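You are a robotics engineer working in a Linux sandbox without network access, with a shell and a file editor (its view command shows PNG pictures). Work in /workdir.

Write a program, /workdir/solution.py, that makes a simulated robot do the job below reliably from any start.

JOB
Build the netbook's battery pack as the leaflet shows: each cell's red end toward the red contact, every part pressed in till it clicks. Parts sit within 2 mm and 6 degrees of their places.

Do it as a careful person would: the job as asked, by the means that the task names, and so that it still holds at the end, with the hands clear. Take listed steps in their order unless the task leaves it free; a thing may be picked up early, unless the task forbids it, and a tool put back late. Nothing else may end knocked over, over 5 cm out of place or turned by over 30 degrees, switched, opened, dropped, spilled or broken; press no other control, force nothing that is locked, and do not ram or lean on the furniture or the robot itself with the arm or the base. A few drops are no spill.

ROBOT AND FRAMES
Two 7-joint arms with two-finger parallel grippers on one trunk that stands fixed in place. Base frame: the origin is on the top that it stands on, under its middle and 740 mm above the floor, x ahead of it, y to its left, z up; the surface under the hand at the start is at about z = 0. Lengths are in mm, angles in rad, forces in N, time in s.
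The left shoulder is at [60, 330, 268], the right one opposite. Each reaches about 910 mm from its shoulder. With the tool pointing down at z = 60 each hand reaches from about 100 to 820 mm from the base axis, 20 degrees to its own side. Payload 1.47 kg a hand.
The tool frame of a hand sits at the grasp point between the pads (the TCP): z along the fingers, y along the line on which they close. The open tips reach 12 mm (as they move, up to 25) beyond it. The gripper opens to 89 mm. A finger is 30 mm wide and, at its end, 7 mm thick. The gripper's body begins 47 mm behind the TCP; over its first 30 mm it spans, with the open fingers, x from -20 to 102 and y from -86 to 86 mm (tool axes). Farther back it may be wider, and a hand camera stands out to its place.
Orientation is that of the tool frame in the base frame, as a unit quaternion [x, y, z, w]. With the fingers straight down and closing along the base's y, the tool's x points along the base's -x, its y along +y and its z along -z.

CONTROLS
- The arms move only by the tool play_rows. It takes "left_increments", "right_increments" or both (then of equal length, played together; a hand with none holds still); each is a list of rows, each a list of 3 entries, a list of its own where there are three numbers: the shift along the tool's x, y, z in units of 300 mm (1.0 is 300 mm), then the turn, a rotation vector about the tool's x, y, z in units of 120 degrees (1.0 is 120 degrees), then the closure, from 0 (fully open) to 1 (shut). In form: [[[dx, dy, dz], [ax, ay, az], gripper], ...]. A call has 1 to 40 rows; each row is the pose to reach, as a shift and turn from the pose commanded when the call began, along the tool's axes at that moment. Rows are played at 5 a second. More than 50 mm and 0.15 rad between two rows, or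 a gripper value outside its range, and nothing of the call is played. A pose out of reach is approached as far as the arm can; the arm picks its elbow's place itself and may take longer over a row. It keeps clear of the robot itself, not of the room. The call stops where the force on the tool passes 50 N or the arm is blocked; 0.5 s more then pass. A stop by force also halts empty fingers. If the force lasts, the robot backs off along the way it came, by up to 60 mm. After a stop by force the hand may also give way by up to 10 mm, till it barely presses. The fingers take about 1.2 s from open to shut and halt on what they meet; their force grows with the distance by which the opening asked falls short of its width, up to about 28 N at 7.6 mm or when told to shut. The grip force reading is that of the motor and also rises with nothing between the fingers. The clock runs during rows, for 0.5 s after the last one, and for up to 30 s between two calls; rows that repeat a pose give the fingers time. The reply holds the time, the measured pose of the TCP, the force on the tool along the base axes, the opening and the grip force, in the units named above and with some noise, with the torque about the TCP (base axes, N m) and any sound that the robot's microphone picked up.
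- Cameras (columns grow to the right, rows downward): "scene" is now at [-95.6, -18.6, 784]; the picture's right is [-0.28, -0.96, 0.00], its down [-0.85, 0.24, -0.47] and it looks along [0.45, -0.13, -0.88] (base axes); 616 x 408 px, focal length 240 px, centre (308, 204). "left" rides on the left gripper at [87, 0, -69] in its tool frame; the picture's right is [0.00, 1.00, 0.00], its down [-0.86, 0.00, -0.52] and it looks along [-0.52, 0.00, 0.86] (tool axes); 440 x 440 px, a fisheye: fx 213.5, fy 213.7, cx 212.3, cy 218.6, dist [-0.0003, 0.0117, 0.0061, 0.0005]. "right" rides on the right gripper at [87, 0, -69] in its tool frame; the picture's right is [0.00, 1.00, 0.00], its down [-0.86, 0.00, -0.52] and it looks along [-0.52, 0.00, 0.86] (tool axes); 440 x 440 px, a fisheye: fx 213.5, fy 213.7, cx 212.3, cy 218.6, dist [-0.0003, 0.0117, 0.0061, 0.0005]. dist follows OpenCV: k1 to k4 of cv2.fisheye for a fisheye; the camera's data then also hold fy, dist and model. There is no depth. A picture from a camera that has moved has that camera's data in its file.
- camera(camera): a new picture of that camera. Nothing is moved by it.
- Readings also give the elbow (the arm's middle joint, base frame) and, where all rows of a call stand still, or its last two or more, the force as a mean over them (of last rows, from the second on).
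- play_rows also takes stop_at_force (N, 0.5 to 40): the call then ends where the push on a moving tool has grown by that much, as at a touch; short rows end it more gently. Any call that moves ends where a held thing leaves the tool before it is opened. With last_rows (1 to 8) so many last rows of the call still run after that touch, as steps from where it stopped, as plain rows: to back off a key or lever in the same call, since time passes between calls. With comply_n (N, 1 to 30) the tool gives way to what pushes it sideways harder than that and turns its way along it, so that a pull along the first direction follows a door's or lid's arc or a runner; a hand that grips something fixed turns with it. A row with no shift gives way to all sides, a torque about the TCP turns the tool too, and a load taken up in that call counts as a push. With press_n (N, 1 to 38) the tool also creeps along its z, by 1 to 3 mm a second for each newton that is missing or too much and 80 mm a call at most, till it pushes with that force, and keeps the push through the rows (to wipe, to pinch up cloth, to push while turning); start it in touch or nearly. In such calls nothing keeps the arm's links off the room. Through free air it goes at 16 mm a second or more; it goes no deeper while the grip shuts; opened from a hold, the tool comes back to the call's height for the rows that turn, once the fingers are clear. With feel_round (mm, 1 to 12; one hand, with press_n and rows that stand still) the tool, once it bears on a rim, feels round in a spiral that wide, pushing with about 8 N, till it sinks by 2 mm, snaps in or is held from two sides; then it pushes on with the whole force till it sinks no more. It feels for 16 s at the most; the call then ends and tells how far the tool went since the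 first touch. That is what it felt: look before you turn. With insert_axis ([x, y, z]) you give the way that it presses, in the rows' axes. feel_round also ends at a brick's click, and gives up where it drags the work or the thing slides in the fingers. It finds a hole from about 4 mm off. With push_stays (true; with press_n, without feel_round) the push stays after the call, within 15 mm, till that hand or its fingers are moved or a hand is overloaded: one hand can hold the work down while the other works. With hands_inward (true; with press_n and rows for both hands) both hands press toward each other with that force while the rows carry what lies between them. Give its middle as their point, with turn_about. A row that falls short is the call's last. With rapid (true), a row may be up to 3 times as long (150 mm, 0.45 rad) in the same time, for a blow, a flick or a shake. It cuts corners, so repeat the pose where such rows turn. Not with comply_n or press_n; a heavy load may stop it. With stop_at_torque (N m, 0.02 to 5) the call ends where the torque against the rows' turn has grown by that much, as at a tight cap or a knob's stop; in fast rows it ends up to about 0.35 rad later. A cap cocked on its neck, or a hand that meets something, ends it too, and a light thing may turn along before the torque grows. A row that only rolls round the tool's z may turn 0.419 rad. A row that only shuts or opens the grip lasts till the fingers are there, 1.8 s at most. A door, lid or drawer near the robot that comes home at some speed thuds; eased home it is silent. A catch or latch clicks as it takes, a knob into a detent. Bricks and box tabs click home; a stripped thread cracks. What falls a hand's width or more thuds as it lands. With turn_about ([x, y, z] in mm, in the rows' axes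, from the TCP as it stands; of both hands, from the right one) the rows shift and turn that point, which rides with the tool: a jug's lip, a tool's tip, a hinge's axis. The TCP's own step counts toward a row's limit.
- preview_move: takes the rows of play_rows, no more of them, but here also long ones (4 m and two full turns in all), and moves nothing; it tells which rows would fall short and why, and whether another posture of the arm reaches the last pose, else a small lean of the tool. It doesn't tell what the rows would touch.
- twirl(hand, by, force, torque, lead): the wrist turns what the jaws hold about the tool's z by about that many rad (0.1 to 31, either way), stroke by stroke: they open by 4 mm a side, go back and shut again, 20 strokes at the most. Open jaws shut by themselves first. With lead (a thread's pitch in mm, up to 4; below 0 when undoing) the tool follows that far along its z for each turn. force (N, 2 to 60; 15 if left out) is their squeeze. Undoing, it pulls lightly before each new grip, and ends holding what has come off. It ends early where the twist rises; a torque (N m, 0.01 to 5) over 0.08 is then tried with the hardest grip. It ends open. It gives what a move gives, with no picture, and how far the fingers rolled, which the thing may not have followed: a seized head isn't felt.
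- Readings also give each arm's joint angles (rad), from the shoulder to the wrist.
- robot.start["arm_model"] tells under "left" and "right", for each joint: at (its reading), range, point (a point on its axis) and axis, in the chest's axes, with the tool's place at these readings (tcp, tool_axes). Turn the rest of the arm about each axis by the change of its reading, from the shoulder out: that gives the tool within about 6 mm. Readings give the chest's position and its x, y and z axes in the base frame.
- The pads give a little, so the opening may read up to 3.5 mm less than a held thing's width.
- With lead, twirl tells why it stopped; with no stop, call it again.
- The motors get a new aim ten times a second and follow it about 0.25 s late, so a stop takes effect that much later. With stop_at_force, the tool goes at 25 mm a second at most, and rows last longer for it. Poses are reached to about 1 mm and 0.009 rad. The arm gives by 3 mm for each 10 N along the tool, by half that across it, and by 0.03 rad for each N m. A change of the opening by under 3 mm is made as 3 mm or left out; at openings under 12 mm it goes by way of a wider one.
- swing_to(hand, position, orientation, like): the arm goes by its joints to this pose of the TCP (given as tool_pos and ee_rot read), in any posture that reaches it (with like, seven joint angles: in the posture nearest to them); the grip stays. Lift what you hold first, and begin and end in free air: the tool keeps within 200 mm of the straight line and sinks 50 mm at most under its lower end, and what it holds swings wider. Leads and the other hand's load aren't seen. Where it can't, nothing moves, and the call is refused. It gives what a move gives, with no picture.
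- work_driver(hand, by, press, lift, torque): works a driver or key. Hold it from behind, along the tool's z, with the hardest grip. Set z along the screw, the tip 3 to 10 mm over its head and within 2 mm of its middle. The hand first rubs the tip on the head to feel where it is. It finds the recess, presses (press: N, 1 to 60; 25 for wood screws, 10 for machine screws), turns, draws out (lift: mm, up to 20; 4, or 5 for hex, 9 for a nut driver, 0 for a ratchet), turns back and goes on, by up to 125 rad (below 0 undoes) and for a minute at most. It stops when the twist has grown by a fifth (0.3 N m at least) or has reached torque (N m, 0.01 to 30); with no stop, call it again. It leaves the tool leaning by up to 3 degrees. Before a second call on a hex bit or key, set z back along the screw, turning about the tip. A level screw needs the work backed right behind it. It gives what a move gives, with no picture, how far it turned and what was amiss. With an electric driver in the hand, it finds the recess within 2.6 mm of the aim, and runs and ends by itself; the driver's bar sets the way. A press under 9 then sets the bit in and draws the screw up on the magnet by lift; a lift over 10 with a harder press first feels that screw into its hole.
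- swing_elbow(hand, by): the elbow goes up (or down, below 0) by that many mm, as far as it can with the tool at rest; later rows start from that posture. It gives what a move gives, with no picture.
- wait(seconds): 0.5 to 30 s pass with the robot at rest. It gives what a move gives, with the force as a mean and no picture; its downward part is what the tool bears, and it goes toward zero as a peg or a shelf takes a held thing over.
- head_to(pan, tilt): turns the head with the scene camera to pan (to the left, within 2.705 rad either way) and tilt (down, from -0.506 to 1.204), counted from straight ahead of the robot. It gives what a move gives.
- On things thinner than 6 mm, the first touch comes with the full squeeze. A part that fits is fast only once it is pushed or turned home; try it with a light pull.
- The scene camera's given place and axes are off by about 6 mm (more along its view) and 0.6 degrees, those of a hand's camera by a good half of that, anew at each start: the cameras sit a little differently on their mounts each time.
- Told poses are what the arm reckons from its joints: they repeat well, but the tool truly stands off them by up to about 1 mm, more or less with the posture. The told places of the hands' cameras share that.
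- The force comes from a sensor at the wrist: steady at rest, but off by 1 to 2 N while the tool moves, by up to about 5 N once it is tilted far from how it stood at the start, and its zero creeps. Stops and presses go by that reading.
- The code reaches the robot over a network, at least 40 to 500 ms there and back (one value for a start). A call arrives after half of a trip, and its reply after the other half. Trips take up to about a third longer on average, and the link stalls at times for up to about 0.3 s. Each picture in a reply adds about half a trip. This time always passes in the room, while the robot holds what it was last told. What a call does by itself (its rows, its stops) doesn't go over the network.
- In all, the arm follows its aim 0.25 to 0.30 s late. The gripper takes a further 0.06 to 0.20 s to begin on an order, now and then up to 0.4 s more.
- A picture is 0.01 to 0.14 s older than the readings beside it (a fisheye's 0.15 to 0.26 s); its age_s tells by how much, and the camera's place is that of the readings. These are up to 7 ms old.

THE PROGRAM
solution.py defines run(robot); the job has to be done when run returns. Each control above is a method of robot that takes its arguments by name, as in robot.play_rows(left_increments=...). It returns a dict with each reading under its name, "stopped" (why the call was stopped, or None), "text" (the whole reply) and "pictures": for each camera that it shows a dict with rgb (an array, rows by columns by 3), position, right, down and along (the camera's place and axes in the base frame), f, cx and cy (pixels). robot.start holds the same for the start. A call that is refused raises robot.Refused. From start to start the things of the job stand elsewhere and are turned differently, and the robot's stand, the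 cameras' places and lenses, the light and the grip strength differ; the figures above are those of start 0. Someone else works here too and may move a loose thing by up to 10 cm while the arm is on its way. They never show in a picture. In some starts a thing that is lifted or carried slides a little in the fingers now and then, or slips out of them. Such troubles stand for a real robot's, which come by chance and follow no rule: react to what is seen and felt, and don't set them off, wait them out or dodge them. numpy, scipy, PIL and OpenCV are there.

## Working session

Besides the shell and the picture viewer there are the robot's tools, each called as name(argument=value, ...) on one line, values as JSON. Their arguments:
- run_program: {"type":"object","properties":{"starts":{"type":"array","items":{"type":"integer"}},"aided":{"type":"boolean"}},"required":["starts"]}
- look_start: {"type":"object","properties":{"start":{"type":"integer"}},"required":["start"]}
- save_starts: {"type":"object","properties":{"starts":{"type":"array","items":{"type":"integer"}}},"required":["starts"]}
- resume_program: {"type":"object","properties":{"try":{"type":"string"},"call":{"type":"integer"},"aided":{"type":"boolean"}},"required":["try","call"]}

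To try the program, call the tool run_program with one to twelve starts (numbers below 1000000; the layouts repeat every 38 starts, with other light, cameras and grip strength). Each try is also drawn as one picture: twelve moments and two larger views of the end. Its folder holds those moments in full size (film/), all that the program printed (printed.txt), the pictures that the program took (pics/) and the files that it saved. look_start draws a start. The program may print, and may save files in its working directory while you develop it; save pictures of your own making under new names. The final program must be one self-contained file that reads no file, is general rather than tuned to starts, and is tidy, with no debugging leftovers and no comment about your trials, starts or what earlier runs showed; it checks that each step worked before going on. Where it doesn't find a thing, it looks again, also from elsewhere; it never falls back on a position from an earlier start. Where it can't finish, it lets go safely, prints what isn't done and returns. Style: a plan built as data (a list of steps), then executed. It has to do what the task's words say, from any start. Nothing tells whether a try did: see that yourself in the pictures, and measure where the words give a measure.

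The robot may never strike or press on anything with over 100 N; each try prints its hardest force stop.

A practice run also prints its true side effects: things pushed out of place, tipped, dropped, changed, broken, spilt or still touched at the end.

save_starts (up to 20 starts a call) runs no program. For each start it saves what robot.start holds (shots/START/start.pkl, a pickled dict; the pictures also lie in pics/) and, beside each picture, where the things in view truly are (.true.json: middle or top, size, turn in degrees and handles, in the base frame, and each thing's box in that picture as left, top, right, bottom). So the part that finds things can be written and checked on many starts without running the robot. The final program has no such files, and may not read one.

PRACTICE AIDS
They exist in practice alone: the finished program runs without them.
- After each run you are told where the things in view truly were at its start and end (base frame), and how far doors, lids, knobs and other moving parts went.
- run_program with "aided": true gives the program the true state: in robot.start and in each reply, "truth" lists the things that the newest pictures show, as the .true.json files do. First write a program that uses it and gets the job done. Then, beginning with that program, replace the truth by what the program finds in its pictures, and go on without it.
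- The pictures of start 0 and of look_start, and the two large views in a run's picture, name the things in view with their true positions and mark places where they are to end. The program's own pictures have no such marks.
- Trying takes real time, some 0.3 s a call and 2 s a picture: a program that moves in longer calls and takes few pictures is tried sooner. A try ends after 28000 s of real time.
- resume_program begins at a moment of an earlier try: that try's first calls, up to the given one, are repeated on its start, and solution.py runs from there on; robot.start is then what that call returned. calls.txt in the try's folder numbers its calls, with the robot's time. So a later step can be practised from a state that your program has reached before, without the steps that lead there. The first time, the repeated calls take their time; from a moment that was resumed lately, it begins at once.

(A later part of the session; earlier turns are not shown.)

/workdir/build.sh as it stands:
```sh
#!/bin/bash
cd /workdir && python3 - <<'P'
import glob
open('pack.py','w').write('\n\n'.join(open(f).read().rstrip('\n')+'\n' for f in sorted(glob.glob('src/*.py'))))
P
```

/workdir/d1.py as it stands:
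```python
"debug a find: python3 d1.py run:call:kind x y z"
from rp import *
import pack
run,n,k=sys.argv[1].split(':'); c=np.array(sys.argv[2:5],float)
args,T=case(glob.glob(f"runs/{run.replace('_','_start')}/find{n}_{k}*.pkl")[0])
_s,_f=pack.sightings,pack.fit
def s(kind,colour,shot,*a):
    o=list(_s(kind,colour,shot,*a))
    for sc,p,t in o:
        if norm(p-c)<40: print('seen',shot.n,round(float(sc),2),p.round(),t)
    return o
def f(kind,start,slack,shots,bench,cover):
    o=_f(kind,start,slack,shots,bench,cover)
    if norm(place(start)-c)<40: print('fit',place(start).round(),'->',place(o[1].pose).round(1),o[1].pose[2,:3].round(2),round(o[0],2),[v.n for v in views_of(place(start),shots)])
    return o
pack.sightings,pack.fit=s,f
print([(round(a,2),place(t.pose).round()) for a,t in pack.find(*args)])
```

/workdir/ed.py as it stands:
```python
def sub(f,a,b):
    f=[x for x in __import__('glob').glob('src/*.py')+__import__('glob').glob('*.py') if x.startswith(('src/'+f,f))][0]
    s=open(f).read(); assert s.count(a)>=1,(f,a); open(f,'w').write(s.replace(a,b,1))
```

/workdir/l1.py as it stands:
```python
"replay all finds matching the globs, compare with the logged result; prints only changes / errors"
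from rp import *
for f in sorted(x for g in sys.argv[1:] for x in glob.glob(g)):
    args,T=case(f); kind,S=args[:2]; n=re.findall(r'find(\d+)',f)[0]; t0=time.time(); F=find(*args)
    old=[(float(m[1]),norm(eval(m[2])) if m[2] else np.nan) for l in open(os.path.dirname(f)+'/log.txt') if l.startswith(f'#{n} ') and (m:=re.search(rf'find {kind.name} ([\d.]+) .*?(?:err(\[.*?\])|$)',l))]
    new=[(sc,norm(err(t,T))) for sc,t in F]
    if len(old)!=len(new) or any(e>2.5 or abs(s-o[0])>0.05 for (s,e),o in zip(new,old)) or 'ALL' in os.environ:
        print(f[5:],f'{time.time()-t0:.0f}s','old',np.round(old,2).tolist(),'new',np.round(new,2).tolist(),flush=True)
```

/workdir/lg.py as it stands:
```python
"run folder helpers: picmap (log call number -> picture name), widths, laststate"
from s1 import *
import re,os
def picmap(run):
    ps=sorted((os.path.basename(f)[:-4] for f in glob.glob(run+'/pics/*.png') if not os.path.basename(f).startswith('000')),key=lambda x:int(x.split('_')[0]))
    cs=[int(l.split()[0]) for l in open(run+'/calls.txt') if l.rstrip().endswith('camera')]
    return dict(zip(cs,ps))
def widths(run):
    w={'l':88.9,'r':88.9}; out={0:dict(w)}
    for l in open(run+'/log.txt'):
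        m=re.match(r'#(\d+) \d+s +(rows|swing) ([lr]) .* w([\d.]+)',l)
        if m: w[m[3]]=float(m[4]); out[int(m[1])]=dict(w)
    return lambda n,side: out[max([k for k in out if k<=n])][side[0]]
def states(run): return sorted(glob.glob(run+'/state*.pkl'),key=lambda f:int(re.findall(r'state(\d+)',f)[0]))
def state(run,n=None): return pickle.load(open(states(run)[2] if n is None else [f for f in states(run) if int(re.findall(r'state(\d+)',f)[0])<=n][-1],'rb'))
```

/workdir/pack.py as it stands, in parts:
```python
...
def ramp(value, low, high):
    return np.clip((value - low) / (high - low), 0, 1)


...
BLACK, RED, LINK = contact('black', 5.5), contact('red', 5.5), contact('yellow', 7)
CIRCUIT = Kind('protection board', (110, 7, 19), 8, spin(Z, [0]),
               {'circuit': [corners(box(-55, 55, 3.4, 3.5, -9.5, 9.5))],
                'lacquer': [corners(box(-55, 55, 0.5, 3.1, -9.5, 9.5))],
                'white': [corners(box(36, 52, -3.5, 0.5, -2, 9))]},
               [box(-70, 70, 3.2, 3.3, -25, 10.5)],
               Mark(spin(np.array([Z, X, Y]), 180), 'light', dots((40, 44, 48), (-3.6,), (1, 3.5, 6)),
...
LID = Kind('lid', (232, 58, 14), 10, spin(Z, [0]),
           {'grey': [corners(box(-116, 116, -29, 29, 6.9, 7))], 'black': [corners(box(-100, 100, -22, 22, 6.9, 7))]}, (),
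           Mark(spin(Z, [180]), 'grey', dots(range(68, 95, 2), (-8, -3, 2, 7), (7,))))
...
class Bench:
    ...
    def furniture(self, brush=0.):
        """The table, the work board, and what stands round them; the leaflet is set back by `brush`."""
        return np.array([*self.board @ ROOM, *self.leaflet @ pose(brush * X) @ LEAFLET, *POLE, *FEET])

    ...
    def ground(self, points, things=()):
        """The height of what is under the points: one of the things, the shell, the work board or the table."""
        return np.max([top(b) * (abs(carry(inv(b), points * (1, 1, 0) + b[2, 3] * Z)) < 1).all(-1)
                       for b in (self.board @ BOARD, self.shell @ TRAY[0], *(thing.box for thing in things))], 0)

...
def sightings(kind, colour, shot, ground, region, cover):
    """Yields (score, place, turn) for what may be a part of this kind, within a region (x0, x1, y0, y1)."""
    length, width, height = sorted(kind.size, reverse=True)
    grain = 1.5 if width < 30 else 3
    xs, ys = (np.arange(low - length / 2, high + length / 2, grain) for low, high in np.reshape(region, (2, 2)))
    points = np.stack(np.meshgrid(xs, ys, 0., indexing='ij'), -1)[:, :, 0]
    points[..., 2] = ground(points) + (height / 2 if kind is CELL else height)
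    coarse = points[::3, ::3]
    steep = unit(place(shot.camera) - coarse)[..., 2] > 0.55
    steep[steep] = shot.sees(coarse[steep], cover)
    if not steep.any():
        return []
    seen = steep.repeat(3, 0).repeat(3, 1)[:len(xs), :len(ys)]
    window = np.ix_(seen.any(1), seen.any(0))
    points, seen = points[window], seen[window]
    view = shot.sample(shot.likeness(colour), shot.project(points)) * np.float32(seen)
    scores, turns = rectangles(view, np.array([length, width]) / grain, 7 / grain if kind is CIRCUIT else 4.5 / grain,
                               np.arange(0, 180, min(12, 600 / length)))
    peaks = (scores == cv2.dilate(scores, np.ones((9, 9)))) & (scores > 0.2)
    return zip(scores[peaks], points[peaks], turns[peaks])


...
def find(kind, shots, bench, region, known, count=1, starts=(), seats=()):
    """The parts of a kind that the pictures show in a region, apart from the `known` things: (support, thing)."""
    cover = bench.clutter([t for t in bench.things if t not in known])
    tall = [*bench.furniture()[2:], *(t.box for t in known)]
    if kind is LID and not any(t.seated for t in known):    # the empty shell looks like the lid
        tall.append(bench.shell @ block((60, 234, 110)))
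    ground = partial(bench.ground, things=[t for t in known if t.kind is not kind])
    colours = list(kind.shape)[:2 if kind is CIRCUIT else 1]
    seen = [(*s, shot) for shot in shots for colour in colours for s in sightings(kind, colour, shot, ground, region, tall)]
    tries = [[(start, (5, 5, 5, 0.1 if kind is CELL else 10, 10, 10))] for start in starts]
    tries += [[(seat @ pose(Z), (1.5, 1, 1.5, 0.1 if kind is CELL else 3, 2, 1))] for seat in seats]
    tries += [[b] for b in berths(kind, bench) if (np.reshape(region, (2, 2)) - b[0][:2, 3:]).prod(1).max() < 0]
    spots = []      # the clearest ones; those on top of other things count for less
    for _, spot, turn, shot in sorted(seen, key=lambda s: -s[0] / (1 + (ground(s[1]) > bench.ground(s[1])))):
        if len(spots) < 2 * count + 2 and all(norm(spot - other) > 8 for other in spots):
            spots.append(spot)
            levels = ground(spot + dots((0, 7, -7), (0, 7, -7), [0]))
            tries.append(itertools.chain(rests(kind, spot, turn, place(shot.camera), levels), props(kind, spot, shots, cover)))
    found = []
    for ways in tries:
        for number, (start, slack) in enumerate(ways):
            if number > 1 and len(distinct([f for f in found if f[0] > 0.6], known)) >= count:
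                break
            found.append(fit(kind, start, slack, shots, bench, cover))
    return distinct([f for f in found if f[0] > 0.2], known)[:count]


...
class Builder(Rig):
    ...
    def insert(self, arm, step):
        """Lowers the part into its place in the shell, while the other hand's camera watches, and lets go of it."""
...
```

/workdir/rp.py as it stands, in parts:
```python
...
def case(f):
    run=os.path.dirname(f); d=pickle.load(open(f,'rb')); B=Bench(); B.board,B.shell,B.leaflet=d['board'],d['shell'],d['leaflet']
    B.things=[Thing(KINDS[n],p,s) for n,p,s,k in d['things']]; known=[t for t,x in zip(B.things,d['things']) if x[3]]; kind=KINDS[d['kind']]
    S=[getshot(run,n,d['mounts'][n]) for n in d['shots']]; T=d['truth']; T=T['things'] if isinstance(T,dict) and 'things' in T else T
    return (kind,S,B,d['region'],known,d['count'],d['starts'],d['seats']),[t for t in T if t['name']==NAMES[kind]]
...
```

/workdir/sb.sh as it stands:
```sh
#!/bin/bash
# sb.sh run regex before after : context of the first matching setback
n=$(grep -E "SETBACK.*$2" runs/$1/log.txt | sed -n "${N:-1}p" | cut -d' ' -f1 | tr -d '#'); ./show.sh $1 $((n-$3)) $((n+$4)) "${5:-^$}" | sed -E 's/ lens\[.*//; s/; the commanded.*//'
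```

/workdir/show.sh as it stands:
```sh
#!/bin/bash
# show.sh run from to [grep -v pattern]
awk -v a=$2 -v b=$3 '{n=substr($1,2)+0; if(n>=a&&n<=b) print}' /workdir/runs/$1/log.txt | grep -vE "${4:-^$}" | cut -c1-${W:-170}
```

```bash
cd /workdir; cat > /tmp/e.py <<'E'
import sys; sys.path.insert(0,'/workdir')
from ed import sub
sub('30','''    length, width, height = sorted(kind.size, reverse=True)
''','''    height, (_, width, length) = min(kind.size), np.sort(np.ptp(kind.shape[colour][0], axis=0))
''')
sub('30','''[:2 if kind is CIRCUIT else 1]''','''[:2 if kind in (CIRCUIT, LID) else 1]''')
E
python3 /tmp/e.py; ./build.sh; export OMP_NUM_THREADS=1 OPENBLAS_NUM_THREADS=1; ALL=1 python3 l1.py 'runs/043_start194/find8[6-8]?_lid.pkl' | cut -c1-110 & grep -E "black" runs/043_start191/log.txt | head -32 | cut -c1-160; wait
```

```text
#48 89s   find black contact 0.29 [331.7, 119.1, 14.5] x[1.0, -0.01, -0.0] z[-0.01, -1.0, -0.0] err[-150.3, -89.9, -0.5] true yaw8.0 tilt90 15s
#186 375s ===== black contact cpu 155
#193 391s   find black contact 0.44 [332.0, 119.1, 14.4] x[1.0, 0.0, -0.0] z[0.0, -1.0, -0.0] err[-150.0, -89.9, -0.6] true yaw8.0 tilt90 4s
#193 391s SETBACK nudge the fingers cannot get at the black contact
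#193 391s ===== black contact cpu 165
#199 405s   find black contact 0.28 [253.4, 250.4, 14.5] x[-0.03, 1.0, -0.0] z[1.0, 0.03, 0.0] err[-228.6, 41.4, -0.5] true yaw8.0 tilt90 4s
#202 414s   find black contact 0.29 [333.5, 119.1, 14.4] x[1.0, 0.01, 0.0] z[0.01, -1.0, -0.0] err[-148.5, -89.9, -0.6] true yaw8.0 tilt90 5s
#205 424s   find black contact 0.29 [334.7, 112.4, 6.7] x[-1.0, -0.0, 0.01] z[-0.01, 0.08, -1.0] err[-147.3, -96.6, -8.3] true yaw8.0 tilt90 9s
#205 424s SETBACK nudge the fingers cannot get at the black contact
#206 437s ===== black contact cpu 188
#212 446s   find black contact none
#215 458s   find black contact 0.29 [334.0, 119.4, 14.5] x[1.0, -0.0, -0.0] z[-0.0, -1.0, -0.0] err[-148.0, -89.6, -0.5] true yaw8.0 tilt90 11s
#218 474s   find black contact 0.26 [332.7, 119.3, 14.5] x[1.0, 0.0, 0.0] z[0.0, -1.0, 0.0] err[-149.3, -89.7, -0.5] true yaw8.0 tilt90 15s
#218 474s SETBACK nudge the fingers cannot get at the black contact
#219 493s ===== black contact cpu 225
#245 534s   find black contact 0.29 [332.8, 119.5, 13.1] x[1.0, 0.0, 0.01] z[0.0, -1.0, -0.0] err[-149.2, -89.5, -1.9] true yaw8.0 tilt90 14s
#251 572s   find black contact 0.32 [438.6, 95.3, 29.3] x[1.0, -0.01, -0.0] z[-0.01, -1.0, 0.0] err[-43.4, -113.7, 14.3] true yaw8.0 tilt90 5s
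#254 581s   find black contact 0.33 [331.2, 119.1, 12.4] x[1.0, 0.0, 0.0] z[0.0, -1.0, -0.01] err[-150.8, -89.9, -2.6] true yaw8.0 tilt90 9s
#257 596s   find black contact 0.28 [331.6, 119.2, 12.6] x[1.0, 0.0, -0.0] z[0.0, -1.0, -0.0] err[-150.4, -89.8, -2.4] true yaw8.0 tilt90 13s
#257 596s SETBACK nudge the fingers cannot get at the black contact
#258 612s ===== black contact cpu 305
#264 622s   find black contact 0.22 [331.5, 119.1, 14.2] x[1.0, 0.01, 0.03] z[0.01, -1.0, -0.08] err[-150.5, -89.9, -0.8] true yaw8.0 tilt90 7s
#267 636s   find black contact 0.30 [328.8, 119.0, 14.4] x[1.0, 0.01, -0.0] z[0.01, -1.0, -0.0] err[-153.2, -90.0, -0.6] true yaw8.0 tilt90 7s
#270 648s   find black contact 0.23 [328.8, 119.0, 14.4] x[1.0, 0.01, -0.0] z[0.01, -1.0, -0.0] err[-153.2, -90.0, -0.6] true yaw8.0 tilt90 11s
#270 648s SETBACK nudge the fingers cannot get at the black contact
#271 662s ===== black contact cpu 333
#277 672s   find black contact 0.36 [331.4, 119.3, 12.9] x[1.0, 0.01, 0.0] z[0.01, -1.0, -0.01] err[-150.6, -89.7, -2.1] true yaw8.0 tilt90 5s
#280 683s   find black contact 0.37 [330.1, 119.3, 12.9] x[1.0, 0.01, -0.0] z[0.01, -1.0, -0.01] err[-151.9, -89.7, -2.1] true yaw8.0 tilt90 8s
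#283 696s   find black contact 0.37 [330.1, 119.3, 12.9] x[1.0, 0.01, -0.0] z[0.01, -1.0, -0.01] err[-151.9, -89.7, -2.1] true yaw8.0 tilt90 7s
#283 696s SETBACK nudge the fingers cannot get at the black contact
#284 707s ===== black contact cpu 358
#290 717s   find black contact 0.36 [252.9, 254.2, 14.5] x[-0.02, 1.0, -0.0] z[1.0, 0.02, 0.0] err[-229.1, 45.2, -0.5] true yaw8.0 tilt90 5s
043_start194/find863_lid.pkl 11s old [[0.3, 20.06]] new [[0.55, 1.27]]
043_start194/find867_lid.pkl 13s old [[0.24, 20.46]] new [[0.55, 1.27]]
043_start194/find870_lid.pkl 11s old [[0.24, 20.46]] new [[0.55, 1.27]]
043_start194/find876_lid.pkl 7s old [[0.44, 46.02]] new [[0.41, 46.26]]
043_start194/find882_lid.pkl 7s old [[0.33, 150.59]] new [[0.43, 1.65]]
043_start194/find885_lid.pkl 13s old [[0.32, 154.96]] new [[0.38, 2.57]]
043_start194/find888_lid.pkl 13s old [[0.24, 155.56]] new [[0.38, 2.57]]
```

```bash
cd /workdir; export OMP_NUM_THREADS=1 OPENBLAS_NUM_THREADS=1; python3 d1.py 043_191:48:bla 482 209 15 | cut -c1-120 | head -30; AT='(482,209,15)' R=60 python3 rp.py 043_191:48:bla >/dev/null; cp /tmp/a.png /tmp/b.png; R=70 python3 rp.py 043_191:193:bla > /dev/null; python3 -c "
import cv2,numpy as np; cv2.imwrite('/tmp/a.png',cv2.resize(np.hstack([cv2.imread('/tmp/b.png'),cv2.imread('/tmp/a.png')]),None,fx=.75,fy=.75))";  grep -E "find black" runs/043_start191/log.txt | tail -n 8 | cut -c1-150
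```

```text
seen 5 0.21 [496. 215.   5.] 108
seen 8 0.28 [481. 210.  17.] 96
seen 8 0.29 [482. 233.  17.] 168
seen 8 0.29 [493. 230.   5.] 156
seen 8 0.28 [494. 218.   5.] 96
seen 8 0.24 [498. 203.   5.] 96
seen 14 0.2 [468. 207.  17.] 96
seen 14 0.2 [481. 209.  17.] 96
seen 14 0.22 [498. 216.   5.] 120
seen 21 0.2 [493. 197.   5.] 0
[(np.float64(0.29), array([332., 119.,  14.]))]
#306 770s   find black contact 0.27 [328.5, 123.0, 15.4] x[-1.0, 0.03, 0.02] z[0.03, 0.98, 0.19] err[-153.5, -86.0, 0.4] true yaw8.0 tilt90 7s
#309 783s   find black contact 0.37 [331.2, 120.4, 14.5] x[1.0, -0.01, 0.0] z[-0.01, -1.0, -0.0] err[-150.8, -88.6, -0.5] true yaw8.0 tilt90 12s
#315 804s   find black contact 0.36 [439.0, 95.1, 29.4] x[1.0, -0.0, 0.0] z[-0.0, -1.0, -0.0] err[-43.0, -113.9, 14.4] true yaw8.0 tilt90 3s
#318 813s   find black contact 0.36 [439.0, 95.1, 29.4] x[1.0, -0.0, 0.0] z[-0.0, -1.0, -0.0] err[-43.0, -113.9, 14.4] true yaw8.0 tilt90 4s
#321 823s   find black contact 0.22 [254.6, 250.4, 14.0] x[0.02, 1.0, -0.01] z[0.83, -0.01, 0.56] err[-227.4, 41.4, -1.0] true yaw8.0 tilt90 8s
#348 875s   find black contact 0.57 [482.4, 209.7, 14.4] x[-0.23, 0.97, -0.0] z[0.97, 0.23, 0.0] err[0.4, 0.7, -0.6] true yaw8.0 tilt90 10s
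#355 918s   find black contact 0.50 [481.9, 209.2, 14.8] x[-0.22, 0.98, -0.0] z[0.98, 0.22, 0.0] err[-0.1, 0.2, -0.2] true yaw8.0 tilt90 5s
#383 969s   find black contact 0.72 [230.4, 24.9, 14.6] x[0.01, 1.0, 0.0] z[1.0, -0.01, 0.0] err[0.4, -0.1, -0.4] true yaw-54.0 tilt90 1s
```

View /tmp/a.png

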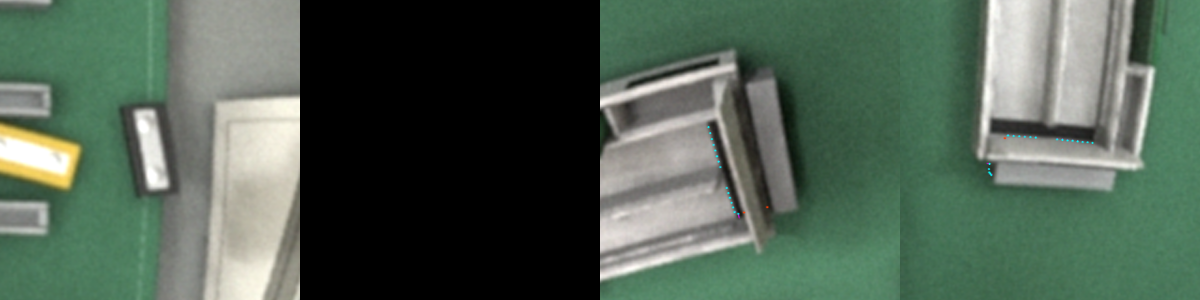

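```bash
cd /workdir; cat > r1.py <<'E'
"rank of the true parts among the sightings of the first survey"
from rp import *
import pack
def ranks(f,variant):
    (kind,shots,bench,region,known,count,starts,seats),T=case(f)
    tall=[*bench.furniture()[2:],*(t.box for t in known)]; ground=partial(bench.ground,things=[t for t in known if t.kind is not kind])
    seen=[(*s,shot) for shot in shots for s in variant(kind,shot,ground,region,tall)]; spots=[]
    for sc,spot,turn,shot in sorted(seen,key=lambda s:-s[0]/(1+(ground(s[1])>bench.ground(s[1])))):
        if all(norm(spot-o)>8 for _,o in spots): spots.append((sc,spot))
    out=[]
    for t in T:
        k=[i for i,(sc,p) in enumerate(spots) if norm(p[:2]-t['centre'][:2])<7]; false=[sc for sc,p in spots if all(norm(p[:2]-u['centre'][:2])>25 for u in T)]
        out.append(f"{k[0] if k else '-'}({spots[k[0]][0] if k else 0:.2f}/{false[0] if false else 0:.2f}{'S' if t['tilt']<45 and kind.thin else ''})")
    return ' '.join(out)
def base(kind,shot,*a): return [s for c in list(kind.shape)[:2 if kind is CIRCUIT else 1] for s in sightings(kind,c,shot,*a)]
if __name__=='__main__':
  for k in sys.argv[1:]:
    print(k,*[ranks(sorted(glob.glob(f'{run}/find*_{k}.pkl'),key=lambda f:int(re.findall(r'find(\d+)',f)[0]))[0],base) for run in sorted(glob.glob('runs/039_*')+glob.glob('runs/04[23]_*'))],flush=True)
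E
export OMP_NUM_THREADS=1 OPENBLAS_NUM_THREADS=1; python3 r1.py bla red & python3 r1.py pro yel; wait
```

```text
bla 0(0.58/0.43) 0(0.45/0.35) 0(0.65/0.41) 0(0.62/0.38) 0(0.60/0.44) 0(0.58/0.39) 0(0.58/0.40) 0(0.68/0.54) 0(0.50/0.40) 1(0.41/0.43) 0(0.68/0.42) 0(0.67/0.40) 0(0.44/0.44) 1(0.39/0.40) 0(0.61/0.37) 0(0.57/0.41) 0(0.49/0.38S) 0(0.64/0.43) 0(0.56/0.43) 0(0.59/0.48) 0(0.67/0.43) 7(0.38/0.44S) 20(0.28/0.37) 0(0.50/0.46) 0(0.73/0.44) 0(0.60/0.50) 0(0.65/0.43) 0(0.52/0.40) 0(0.64/0.43)
red 0(0.79/0.28) 0(0.69/0.25) 0(0.41/0.22) 0(0.51/0.21) 0(0.69/0.23) 0(0.77/0.25) 0(0.54/0.24) 0(0.66/0.24) 0(0.32/0.21) 0(0.66/0.23) 0(0.37/0.21) 0(0.59/0.28) 0(0.64/0.23) 0(0.58/0.22) 0(0.67/0.24) 0(0.59/0.21) 0(0.32/0.27) 0(0.51/0.25) 0(0.67/0.20) 0(0.55/0.27) 0(0.57/0.00) 0(0.66/0.22) 0(0.54/0.23) 0(0.69/0.22) 0(0.70/0.25) 0(0.69/0.20) 0(0.73/0.21) 0(0.59/0.22) 0(0.58/0.26)
pro 0(0.80/0.48) 0(0.85/0.35) 0(0.77/0.40) 0(0.75/0.39) 0(0.79/0.31) 0(0.80/0.39) 0(0.73/0.28) 0(0.74/0.34) 0(0.77/0.35) 0(0.84/0.43) 0(0.78/0.41) 0(0.87/0.33) 0(0.44/0.38S) 0(0.88/0.34) 0(0.46/0.35S) 0(0.82/0.31) 0(0.82/0.39) 0(0.73/0.29) 0(0.87/0.30) 0(0.84/0.36) 0(0.86/0.46) 0(0.80/0.34) 0(0.35/0.30S) 0(0.81/0.31) 0(0.80/0.29) 6(0.32/0.43) 0(0.82/0.39) 0(0.76/0.38) 0(0.71/0.41)
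Still running in the background as job /tmp/bash_jobs.1000/68f9d1b6595e (pid 12501).
```

```bash
cd /workdir; kill -- -$(cat /tmp/bash_jobs.1000/68f9d1b6595e/pid) 2>/dev/null; cat > r2.py <<'E'
from r1 import *
import pack
def make(mode):
    def rectangles(view,size,band,turns):
        half=int(norm(size)/2+band)+1; along,across=np.mgrid[-half:half+1,-half:half+1]; scores=[]
        for turn in radians(turns):
            u,v=along*np.cos(turn)+across*np.sin(turn),across*np.cos(turn)-along*np.sin(turn)
            depth=np.minimum(size[0]/2-abs(u),size[1]/2-abs(v)); inside,outside,core=(depth>0)&(depth<band),(depth<0)&(depth>-band),depth>band+.5
            F=lambda m:cv2.filter2D(view,-1,np.float32(m/m.sum()))
            if mode=='core': s=F(inside)-.5*F(outside)-.5*F(core)
            if mode=='max': s=F(inside)-np.maximum(F(outside),F(core))
            if mode=='half': s=np.minimum(F(inside&(v>0)),F(inside&(v<0)))-.5*F(outside)-.5*F(core)
            if mode=='halfmax': s=np.minimum(F(inside&(v>0)),F(inside&(v<0)))-np.maximum(F(outside),F(core))
            scores.append(s)
        return np.max(scores,0),turns[np.argmax(scores,0)]
    return rectangles
runs=['039_start163','039_start175','042_start180','042_start181','042_start183','043_start191','043_start192','043_start196']
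for mode in sys.argv[1:]:
    pack.rectangles=make(mode)
    print(mode,*[ranks(sorted(glob.glob(f'runs/{run}/find*_bla.pkl'),key=lambda f:int(re.findall(r'find(\d+)',f)[0]))[0],base) for run in runs],flush=True)
E
export OMP_NUM_THREADS=1 OPENBLAS_NUM_THREADS=1; timeout 500 python3 r2.py core max & timeout 500 python3 r2.py half halfmax; wait
```

```text
core 1(0.40/0.37) 0(0.60/0.39) 0(0.53/0.37) 1(0.36/0.37) 0(0.64/0.39) 0(0.35/0.35) 0(0.60/0.38) 0(0.58/0.34)
half 3(0.34/0.37) 0(0.53/0.33) 0(0.48/0.33) 4(0.26/0.35) 0(0.63/0.39) 1(0.29/0.30) 0(0.58/0.37) 0(0.58/0.35)
max 1(0.35/0.34) 0(0.50/0.38) 0(0.44/0.34) 0(0.33/0.31) 0(0.57/0.34) 3(0.28/0.32) 0(0.50/0.34) 0(0.52/0.30)
halfmax 5(0.25/0.32) 0(0.43/0.30) 0(0.41/0.27) 3(0.21/0.24) 0(0.56/0.32) 1(0.22/0.22) 0(0.47/0.33) 0(0.52/0.27)
```

```bash
cd /workdir; cat > /tmp/e.py <<'E'
import sys; sys.path.insert(0,'/workdir')
from ed import sub
sub('30','''def rectangles(view, size, band, turns):
    """For each pixel of a view, how well a rectangle fits there, and at which of the turns it fits best."""
''','''def rectangles(view, size, band, turns, hollow=False):
    """For each pixel of a view, how well a rectangle fits there, and at which of the turns it fits best."""
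''')
sub('30','''        inside, outside = (depth > 0) & (depth < band), (depth < 0) & (depth > -band)
''','''        inside, outside = (depth > 0) & (depth < band), (depth < 0) & (depth > -band)
        outside = outside + 2.5 * hollow * (depth > band + 0.5)
''')
sub('30','''                               np.arange(0, 180, min(12, 600 / length)))
''','''                               np.arange(0, 180, min(12, 600 / length)), hollow=kind is BLACK)
''')
sub('30','''if len(spots) < 2 * count + 2 and''','''if len(spots) < 2 * count + 4 and''')
E
python3 /tmp/e.py; ./build.sh; export OMP_NUM_THREADS=1 OPENBLAS_NUM_THREADS=1; ALL=1 timeout 550 python3 l1.py 'runs/043_start19[0-3]/find??_bla.pkl' 'runs/043_start191/find245_bla.pkl' 'runs/039_start1[67][35]/find??_bla.pkl' | cut -c1-110 & ALL=1 timeout 550 python3 l1.py 'runs/042_start18[0-4]/find??_bla.pkl' 'runs/043_start194/find??_pro.pkl'| cut -c1-110; wait
```

```text
042_start180/find48_bla.pkl 20s old [[0.57, 0.55]] new [[0.57, 0.53]]
042_start180/find94_bla.pkl 2s old [[0.47, 0.87]] new [[0.47, 0.91]]
042_start181/find48_bla.pkl 18s old [[0.52, 0.51]] new [[0.49, 0.75]]
042_start182/find48_bla.pkl 9s old [[0.67, 1.19]] new [[0.67, 1.17]]
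042_start182/find92_bla.pkl 3s old [[0.5, 1.11]] new [[0.5, 1.08]]
042_start183/find48_bla.pkl 22s old [[0.53, 0.37]] new [[0.53, 0.39]]
042_start184/find48_bla.pkl 19s old [[0.52, 0.58]] new [[0.52, 0.64]]
043_start194/find48_pro.pkl 20s old [[0.76, 1.09]] new [[0.76, 1.07]]
043_start194/find54_pro.pkl 4s old [[0.57, 0.86]] new [[0.57, 0.89]]
039_start163/find48_bla.pkl 22s old [[0.54, 0.71]] new [[0.54, 0.74]]
039_start175/find48_bla.pkl 21s old [[0.59, 0.64]] new [[0.59, 0.67]]
043_start190/find48_bla.pkl 19s old [[0.43, 0.42]] new [[0.43, 0.44]]
043_start191/find245_bla.pkl 14s old [[0.29, 174.0]] new [[0.57, 0.55]]
043_start191/find48_bla.pkl 21s old [[0.29, 175.14]] new [[0.5, 0.37]]
043_start192/find48_bla.pkl 19s old [[0.52, 0.24]] new [[0.52, 0.21]]
043_start193/find48_bla.pkl 9s old [[0.8, 0.45]] new [[0.8, 0.47]]
```

```bash
cd /workdir; cat > /tmp/e.py <<'E'
import sys; sys.path.insert(0,'/workdir')
from ed import sub
sub('30','1 - 0.3 * ramp(gaps.min(), -1.5, -5)','1 - 0.5 * ramp(gaps.min(), -1.5, -7.5)')
E
python3 /tmp/e.py; ./build.sh; n=$(grep -n "CHAOS" runs/043_start197/log.txt | tail -1 | cut -d: -f1); tail -n +$n runs/043_start197/log.txt | grep -vE "swing|rows|orient|=====|back_off" | head -24 | cut -c1-170; ./show.sh 043_start194 506 519 | cut -c1-150
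```

```text
#694 1371s CHAOS drop cell
#697 1376s SETBACK insert the cell slipped out of the right hand
#697 1376s locate right 
#703 1392s   find cell 0.21 [322.4, -118.1, 31.2] x[0.08, -0.97, -0.24] z[0.01, -0.24, 0.97] err[-0.6, -1.1, -0.8] true yaw-86.0 tilt21 5s
#706 1402s   find cell none
#709 1416s   find cell none
#709 1416s SETBACK locate the cell is no longer where it was
#710 1427s take_stock 
#736 1474s   find lid 0.70 [440.2, -44.5, 18.8] x[0.0, -1.0, 0.0] z[-0.0, 0.0, 1.0] err[0.2, 0.5, -0.2] true yaw-90.0 tilt0 4s
#736 1474s   find cell none
#736 1474s take_stock 
#762 1534s   find lid 0.83 [440.1, -45.0, 19.1] x[0.0, -1.0, 0.01] z[-0.0, 0.01, 1.0] err[0.1, 0.0, 0.1] true yaw-90.0 tilt0 3s
#762 1534s   find cell 0.28 [330.7, -121.0, 48.2] x[0.06, -0.99, -0.08] z[0.87, 0.01, 0.5] err[7.7, -4.0, 16.2] true yaw-86.0 tilt21 9s
#762 1534s locate left 
#769 1560s   find cell none
#772 1570s   find cell 0.34 [322.3, -117.7, 32.7] x[0.06, -0.95, -0.32] z[0.01, -0.32, 0.95] err[-0.7, -0.7, 0.7] true yaw-86.0 tilt21 6s
#775 1582s   find cell 0.39 [322.5, -118.0, 33.2] x[0.07, -0.97, -0.21] z[0.01, -0.21, 0.98] err[-0.5, -1.0, 1.2] true yaw-86.0 tilt21 7s
#775 1582s pick left 
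#779 1603s   pick sup [0.5, 0.48, 0.08, 0.54, 0.47] moved [-0.1, -0.1, 0.5, 0.0, 1.0, 0.3] err[-0.6, -1.1, 1.6] true yaw-86.0 tilt21 lens[0.0, 0.1, 0.0, -0.0, 0.0, 0.0] l
#779 1603s close_on left w18.0 gap5 cost7.7 tool [-22.8, 0.0, 25.4] x[-0.97, 0.0, -0.26] z[0.26, 0.0, -0.97]
#785 1613s insert left 
#792 1623s   fitted sup [0.55, 0.6] moved [-3.1, 0.3, -0.9, -0.0, 3.9, 0.3] err[-0.4, 2.2, 0.9] true yaw-90.0 tilt14 body[-0.0, -0.1, 0.0, 0.0, 0.0, -0.0] lens[-0.1, -0.4
#792 1623s   fitted sup [0.54, 0.61] moved [-2.1, 0.2, -1.2, -0.0, 3.6, 0.3] err[-0.6, 1.2, 0.7] true yaw-90.0 tilt14 body[-0.1, -0.1, 0.0, -0.0, -0.0, -0.0] lens[-0.1, -
#792 1623s   fitted sup [0.55, 0.6] moved [-3.1, 0.3, -0.9, -0.0, 3.8, 0.3] err[-0.4, 2.2, 0.9] true yaw-90.0 tilt14 body[-0.0, 0.0, 0.0, -0.0, -0.0, -0.0] lens[-0.1, -0.
#506 904s    rows r n1 d[0.2, -0.1, 6.9] a[0.1, -0.1, 0.4] feel 6 -> [346.8, -116.0, 65.8] F[0.4, -0.1, -0.3] w18.0 
#507 905s    rows r n1 d[0.1, -0.1, -0.3] a[0.2, 0.0, -0.1] feel 6 -> [346.8, -116.1, 65.8] F[0.6, 0.3, -0.3] w18.0 
#508 907s    rows r n6 d[0.3, 0.1, 17.2] a[-0.4, -0.0, -0.1] feel 7 -> [346.3, -115.9, 49.2] F[0.4, 0.1, -0.7] w18.0 
#509 909s    rows r n1 d[0.0, 0.0, 0.0] a[-0.0, -0.0, -0.0] feel None -> [346.4, -115.9, 49.4] F[0.4, -0.4, -0.2] w24.0 
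#509 909s press right 
#510 910s    rows r n4 d[-0.1, 0.1, -19.3] a[0.0, -0.0, -0.0] feel None -> [346.4, -115.0, 68.6] F[0.8, 0.0, -0.6] w24.0 
#511 912s    rows r n1 d[0.0, 0.0, 0.0] a[-0.0, -0.0, 0.0] feel None -> [346.1, -116.0, 68.6] F[0.7, 0.0, -0.5] w0.0 
#511 912s push right 
#512 912s    rows r n1 d[-0.6, 0.6, 4.9] a[0.2, 0.3, -0.6] feel 6 -> [347.2, -116.3, 63.8] F[0.6, -0.1, -0.2] w0.0 
#513 914s    rows r n1 d[-0.2, -0.2, 0.1] a[0.0, -0.1, -0.2] feel 6 -> [347.4, -116.2, 63.9] F[0.5, -0.2, -0.1] w0.0 
#514 914s    rows r n1 d[-0.2, -0.3, 0.1] a[-0.2, -0.2, 0.2] feel 6 -> [346.3, -116.9, 63.7] F[0.7, 0.0, -0.2] w0.0 
#515 916s    rows r n3 d[0.3, 0.4, 8.5] a[0.2, 0.3, -0.1] feel 3 -> [347.1, -116.2, 56.5] F[0.5, -0.4, 0.3] w0.0 stopped in row 3 (right hand): the fo
#516 917s    rows r n1 d[-0.5, -0.4, 1.5] a[-0.3, -0.3, 0.3] feel None -> [347.1, -116.6, 56.4] F[0.4, -0.1, 3.7] w0.0 
#517 918s    rows r n1 d[-0.0, -0.4, 1.5] a[0.1, 0.2, -0.1] feel None -> [347.0, -116.7, 56.4] F[0.5, -1.3, 7.4] w0.0 
#518 919s    rows r n1 d[-0.1, -0.3, 1.5] a[0.1, 0.1, -0.3] feel None -> [346.6, -116.8, 56.9] F[-0.3, -0.5, 1.8] w0.0 stopped in row 1 (right hand): 
#519 920s    rows r n4 d[0.6, 1.2, -39.5] a[-0.0, 0.0, 0.0] feel None -> [347.5, -116.7, 96.5] F[0.6, 0.1, 0.0] w0.0 
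#519 920s ===== left front cell cpu 262
#519 920s locate right 
```

```bash
cd /workdir; grep -E "find prot|pick sup|SETBACK pick" runs/043_start192/log.txt | head -12 | cut -c1-170; echo; W=150 ./sb.sh 043_start190 "met something" 6 14 'swing|=====|back_off|sag'
```

```text
#48 80s   find protection board 0.62 [440.0, 203.4, 16.0] x[1.0, 0.08, -0.01] z[0.08, -1.0, -0.0] err[-0.0, 0.4, 1.0] true yaw5.0 tilt90 20s
#54 117s   find protection board 0.67 [440.3, 203.2, 15.6] x[1.0, 0.08, 0.0] z[0.08, -1.0, -0.0] err[0.3, 0.2, 0.6] true yaw5.0 tilt90 1s
#58 125s   pick sup [0.67, 0.69, 0.13] moved [-0.0, -0.1, 0.0, 0.1, -0.0, 0.0] err[0.3, 0.2, 0.4] true yaw5.0 tilt90 lens[0.1, 0.0, -0.2, 0.0, 0.0, -0.0] lens[-0.1, -0.1,
#58 125s SETBACK pick the protection board has been moved
#65 135s   find protection board 0.58 [439.9, 203.1, 15.7] x[1.0, 0.08, -0.0] z[0.08, -1.0, 0.0] err[-0.1, 0.1, 0.7] true yaw5.0 tilt90 4s
#69 144s   pick sup [0.47, 0.78, 0.15] moved [0.0, -0.2, 0.0, -0.1, -0.0, -0.1] err[-0.0, 0.1, 0.5] true yaw5.0 tilt90 lens[0.2, -0.1, -0.1, 0.0, 0.0, 0.0] lens[-0.1, -0.
#69 144s SETBACK pick the protection board has been moved
#77 157s   find protection board 0.55 [439.8, 203.3, 15.9] x[1.0, 0.08, -0.0] z[0.08, -1.0, -0.0] err[-0.2, 0.3, 0.9] true yaw5.0 tilt90 4s
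#81 165s   pick sup [0.44, 0.76, 0.65] moved [-0.1, -0.2, -0.1, -0.0, -0.0, -0.0] err[-0.3, 0.4, 0.6] true yaw5.0 tilt90 lens[0.2, 0.1, -0.0, -0.0, 0.0, -0.0] lens[-0.3, 
#141 264s   pick sup [0.52, 0.66, 0.54] moved [0.2, 0.1, -0.0, 0.0, 0.1, 0.1] err[0.4, 0.3, 0.9] true yaw-37.0 tilt90 lens[-0.0, -0.1, -0.0, 0.0, -0.0, 0.0] lens[0.1, -0.
#208 359s   pick sup [0.65, 0.47, 0.37] moved [0.0, -0.2, -0.3, 0.0, 0.0, 0.1] err[-0.0, -0.5, 0.8] true yaw-106.0 tilt90 lens[0.1, -0.0, -0.0, 0.0, 0.0, -0.0] lens[-0.2,
#271 457s   pick sup [0.74, 0.82, 0.71] moved [0.1, 0.6, -0.5, -0.6, -0.0, -0.2] err[-0.5, -0.5, 0.2] true yaw-157.0 tilt90 lens[-0.4, -0.1, -0.3, 0.0, -0.0, -0.0] lens[-

#297 559s   pick sup [0.83, 0.84, 0.66] moved [0.1, 0.7, 0.5, -0.1, -0.1, 0.1] err[-0.1, -0.1, 0.0] true yaw36.0 tilt90
#297 559s close_on left w41.0 gap3 cost7.4 tool [0.0, 24.2, -12.0] x[0.0, 0.0, -1.0] z[0.0, -1.0, 0.0]
#298 562s    rows l n2 d[-0.3, 0.2, 26.3] a[0.0, -0.0, 0.3] feel 6 -> [342.2, 164.9, 52.0] F[-0.7, 0.2, 0.1] w46.5 
#299 562s    rows l n1 d[-0.0, 0.3, -0.1] a[-0.0, -0.0, -0.1] feel 6 -> [343.1, 164.4, 52.0] F[-0.5, 0.3, 0.0] w46.5 
#300 564s    rows l n1 d[-0.2, -0.1, -0.1] a[0.0, -0.0, -0.1] feel 6 -> [343.0, 164.4, 52.0] F[-0.5, 0.1, 0.0] w46.5 
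#301 565s    rows l n3 d[-0.4, -0.2, 13.4] a[0.0, -0.0, -0.2] feel 4 -> [341.9, 163.3, 42.6] F[-0.2, 1.0, 0.8] w46.5 stopped in row 3 (left hand): the
#302 567s    rows l n3 d[0.0, -0.0, -35.0] a[-0.0, 0.0, -0.0] feel None -> [342.2, 163.9, 77.7] F[-0.2, 0.3, -0.3] w46.5 
#302 567s SETBACK close_on the fingers met something beside the red contact
#302 567s SETBACK pick the fingers met something beside the red contact
#302 567s locate left 
#308 575s   find red contact 0.64 [333.7, 157.2, 15.4] x[-0.6, 0.8, 0.0] z[0.8, 0.6, -0.0] err[0.7, 0.2, 0.4] true yaw36.0 tilt90 1s
#308 575s pick left 
#308 575s find_top left 
#311 580s   find_top sup [0.76] moved [0.2, 0.0, -0.0, 0.0, 0.5, 0.0] err[0.8, 0.0, 0.4] true yaw36.0 tilt90
#312 582s    rows l n1 d[-0.0, -0.0, -0.0] a[0.0, -0.0, 0.0] feel None -> [330.3, 68.1, 77.7] F[-0.5, 0.3, -0.2] w50.5 
#315 586s   pick sup [0.84, 0.76, 0.65] moved [-0.1, 0.3, 0.5, 0.3, 0.3, -0.1] err[0.2, -0.0, 0.8] true yaw36.0 tilt90
#315 586s close_on left w41.0 gap5 cost6.1 tool [0.0, 23.0, -15.0] x[0.0, 0.0, -1.0] z[0.0, -1.0, 0.0]
#316 588s    rows l n2 d[-1.0, -0.3, 27.5] a[0.1, 0.1, -0.2] feel 6 -> [344.7, 166.2, 50.4] F[-0.3, 0.2, -0.1] w50.5 
```

```bash
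cd /workdir; ls; cat build.sh; wc -l src/*; cat solution.py; cat wrap_plain.py
```

```text
__pycache__
build.sh
c1.py
c10.py
c11.py
c12.py
c13.py
c2.py
c3.py
c4.py
c5.py
c6.py
c7.py
c8.py
c9.py
cal0.pkl
cal1.pkl
calib0.py
calib1.py
d1.py
data.py
dev.py
devrun.py
e1.py
e2.py
e3.py
ed.py
f1.py
f2.py
f3.py
f4.py
fake.py
fit0.py
g1.py
g2.py
g3.py
g4.py
g5.py
g6.py
g7.py
g8.py
g9.py
i1.py
i2.py
i3.py
l1.py
l2.py
l3.py
lg.py
lib0.py
mos.py
o1.py
o2.py
o3.py
o4.py
o5.py
o6.py
o7.py
o8.py
o9.py
off.py
pack.py
pack_v1.py
pics
r1.py
r2.py
rp.py
runs
s1.py
s10.py
s11.py
s12.py
s2.py
s3.py
s4.py
s5.py
s6.py
s7.py
s8.py
s9.py
sb.sh
shots
show.sh
show0.py
solution.py
src
src_v026
src_v031
src_v039
src_v042
st1.py
st2.py
st3.py
start0
summ.py
sw.py
sw2.py
sw3.py
t1.py
t2.py
t3.py
tp.py
tr.py
vd.py
vis0.py
wrap_plain.py
wrap_resume.py
#!/bin/bash
cd /workdir && python3 - <<'P'
import glob
open('pack.py','w').write('\n\n'.join(open(f).read().rstrip('\n')+'\n' for f in sorted(glob.glob('src/*.py'))))
P
  130 src/10_geometry.py
  149 src/20_things.py
  380 src/30_vision.py
  162 src/40_arm.py
  124 src/45_grips.py
  187 src/50_rig.py
  383 src/60_skills.py
   96 src/70_plan.py
 1611 total
import sys; sys.path.insert(0,'/workdir')
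import devrun
def run(robot): devrun.main(robot,chaos={'*':0,'cell':0.05,'lid':0.45},most=3)
import sys; sys.path.insert(0,'/workdir')
import devrun
def run(robot): devrun.main(robot)
```

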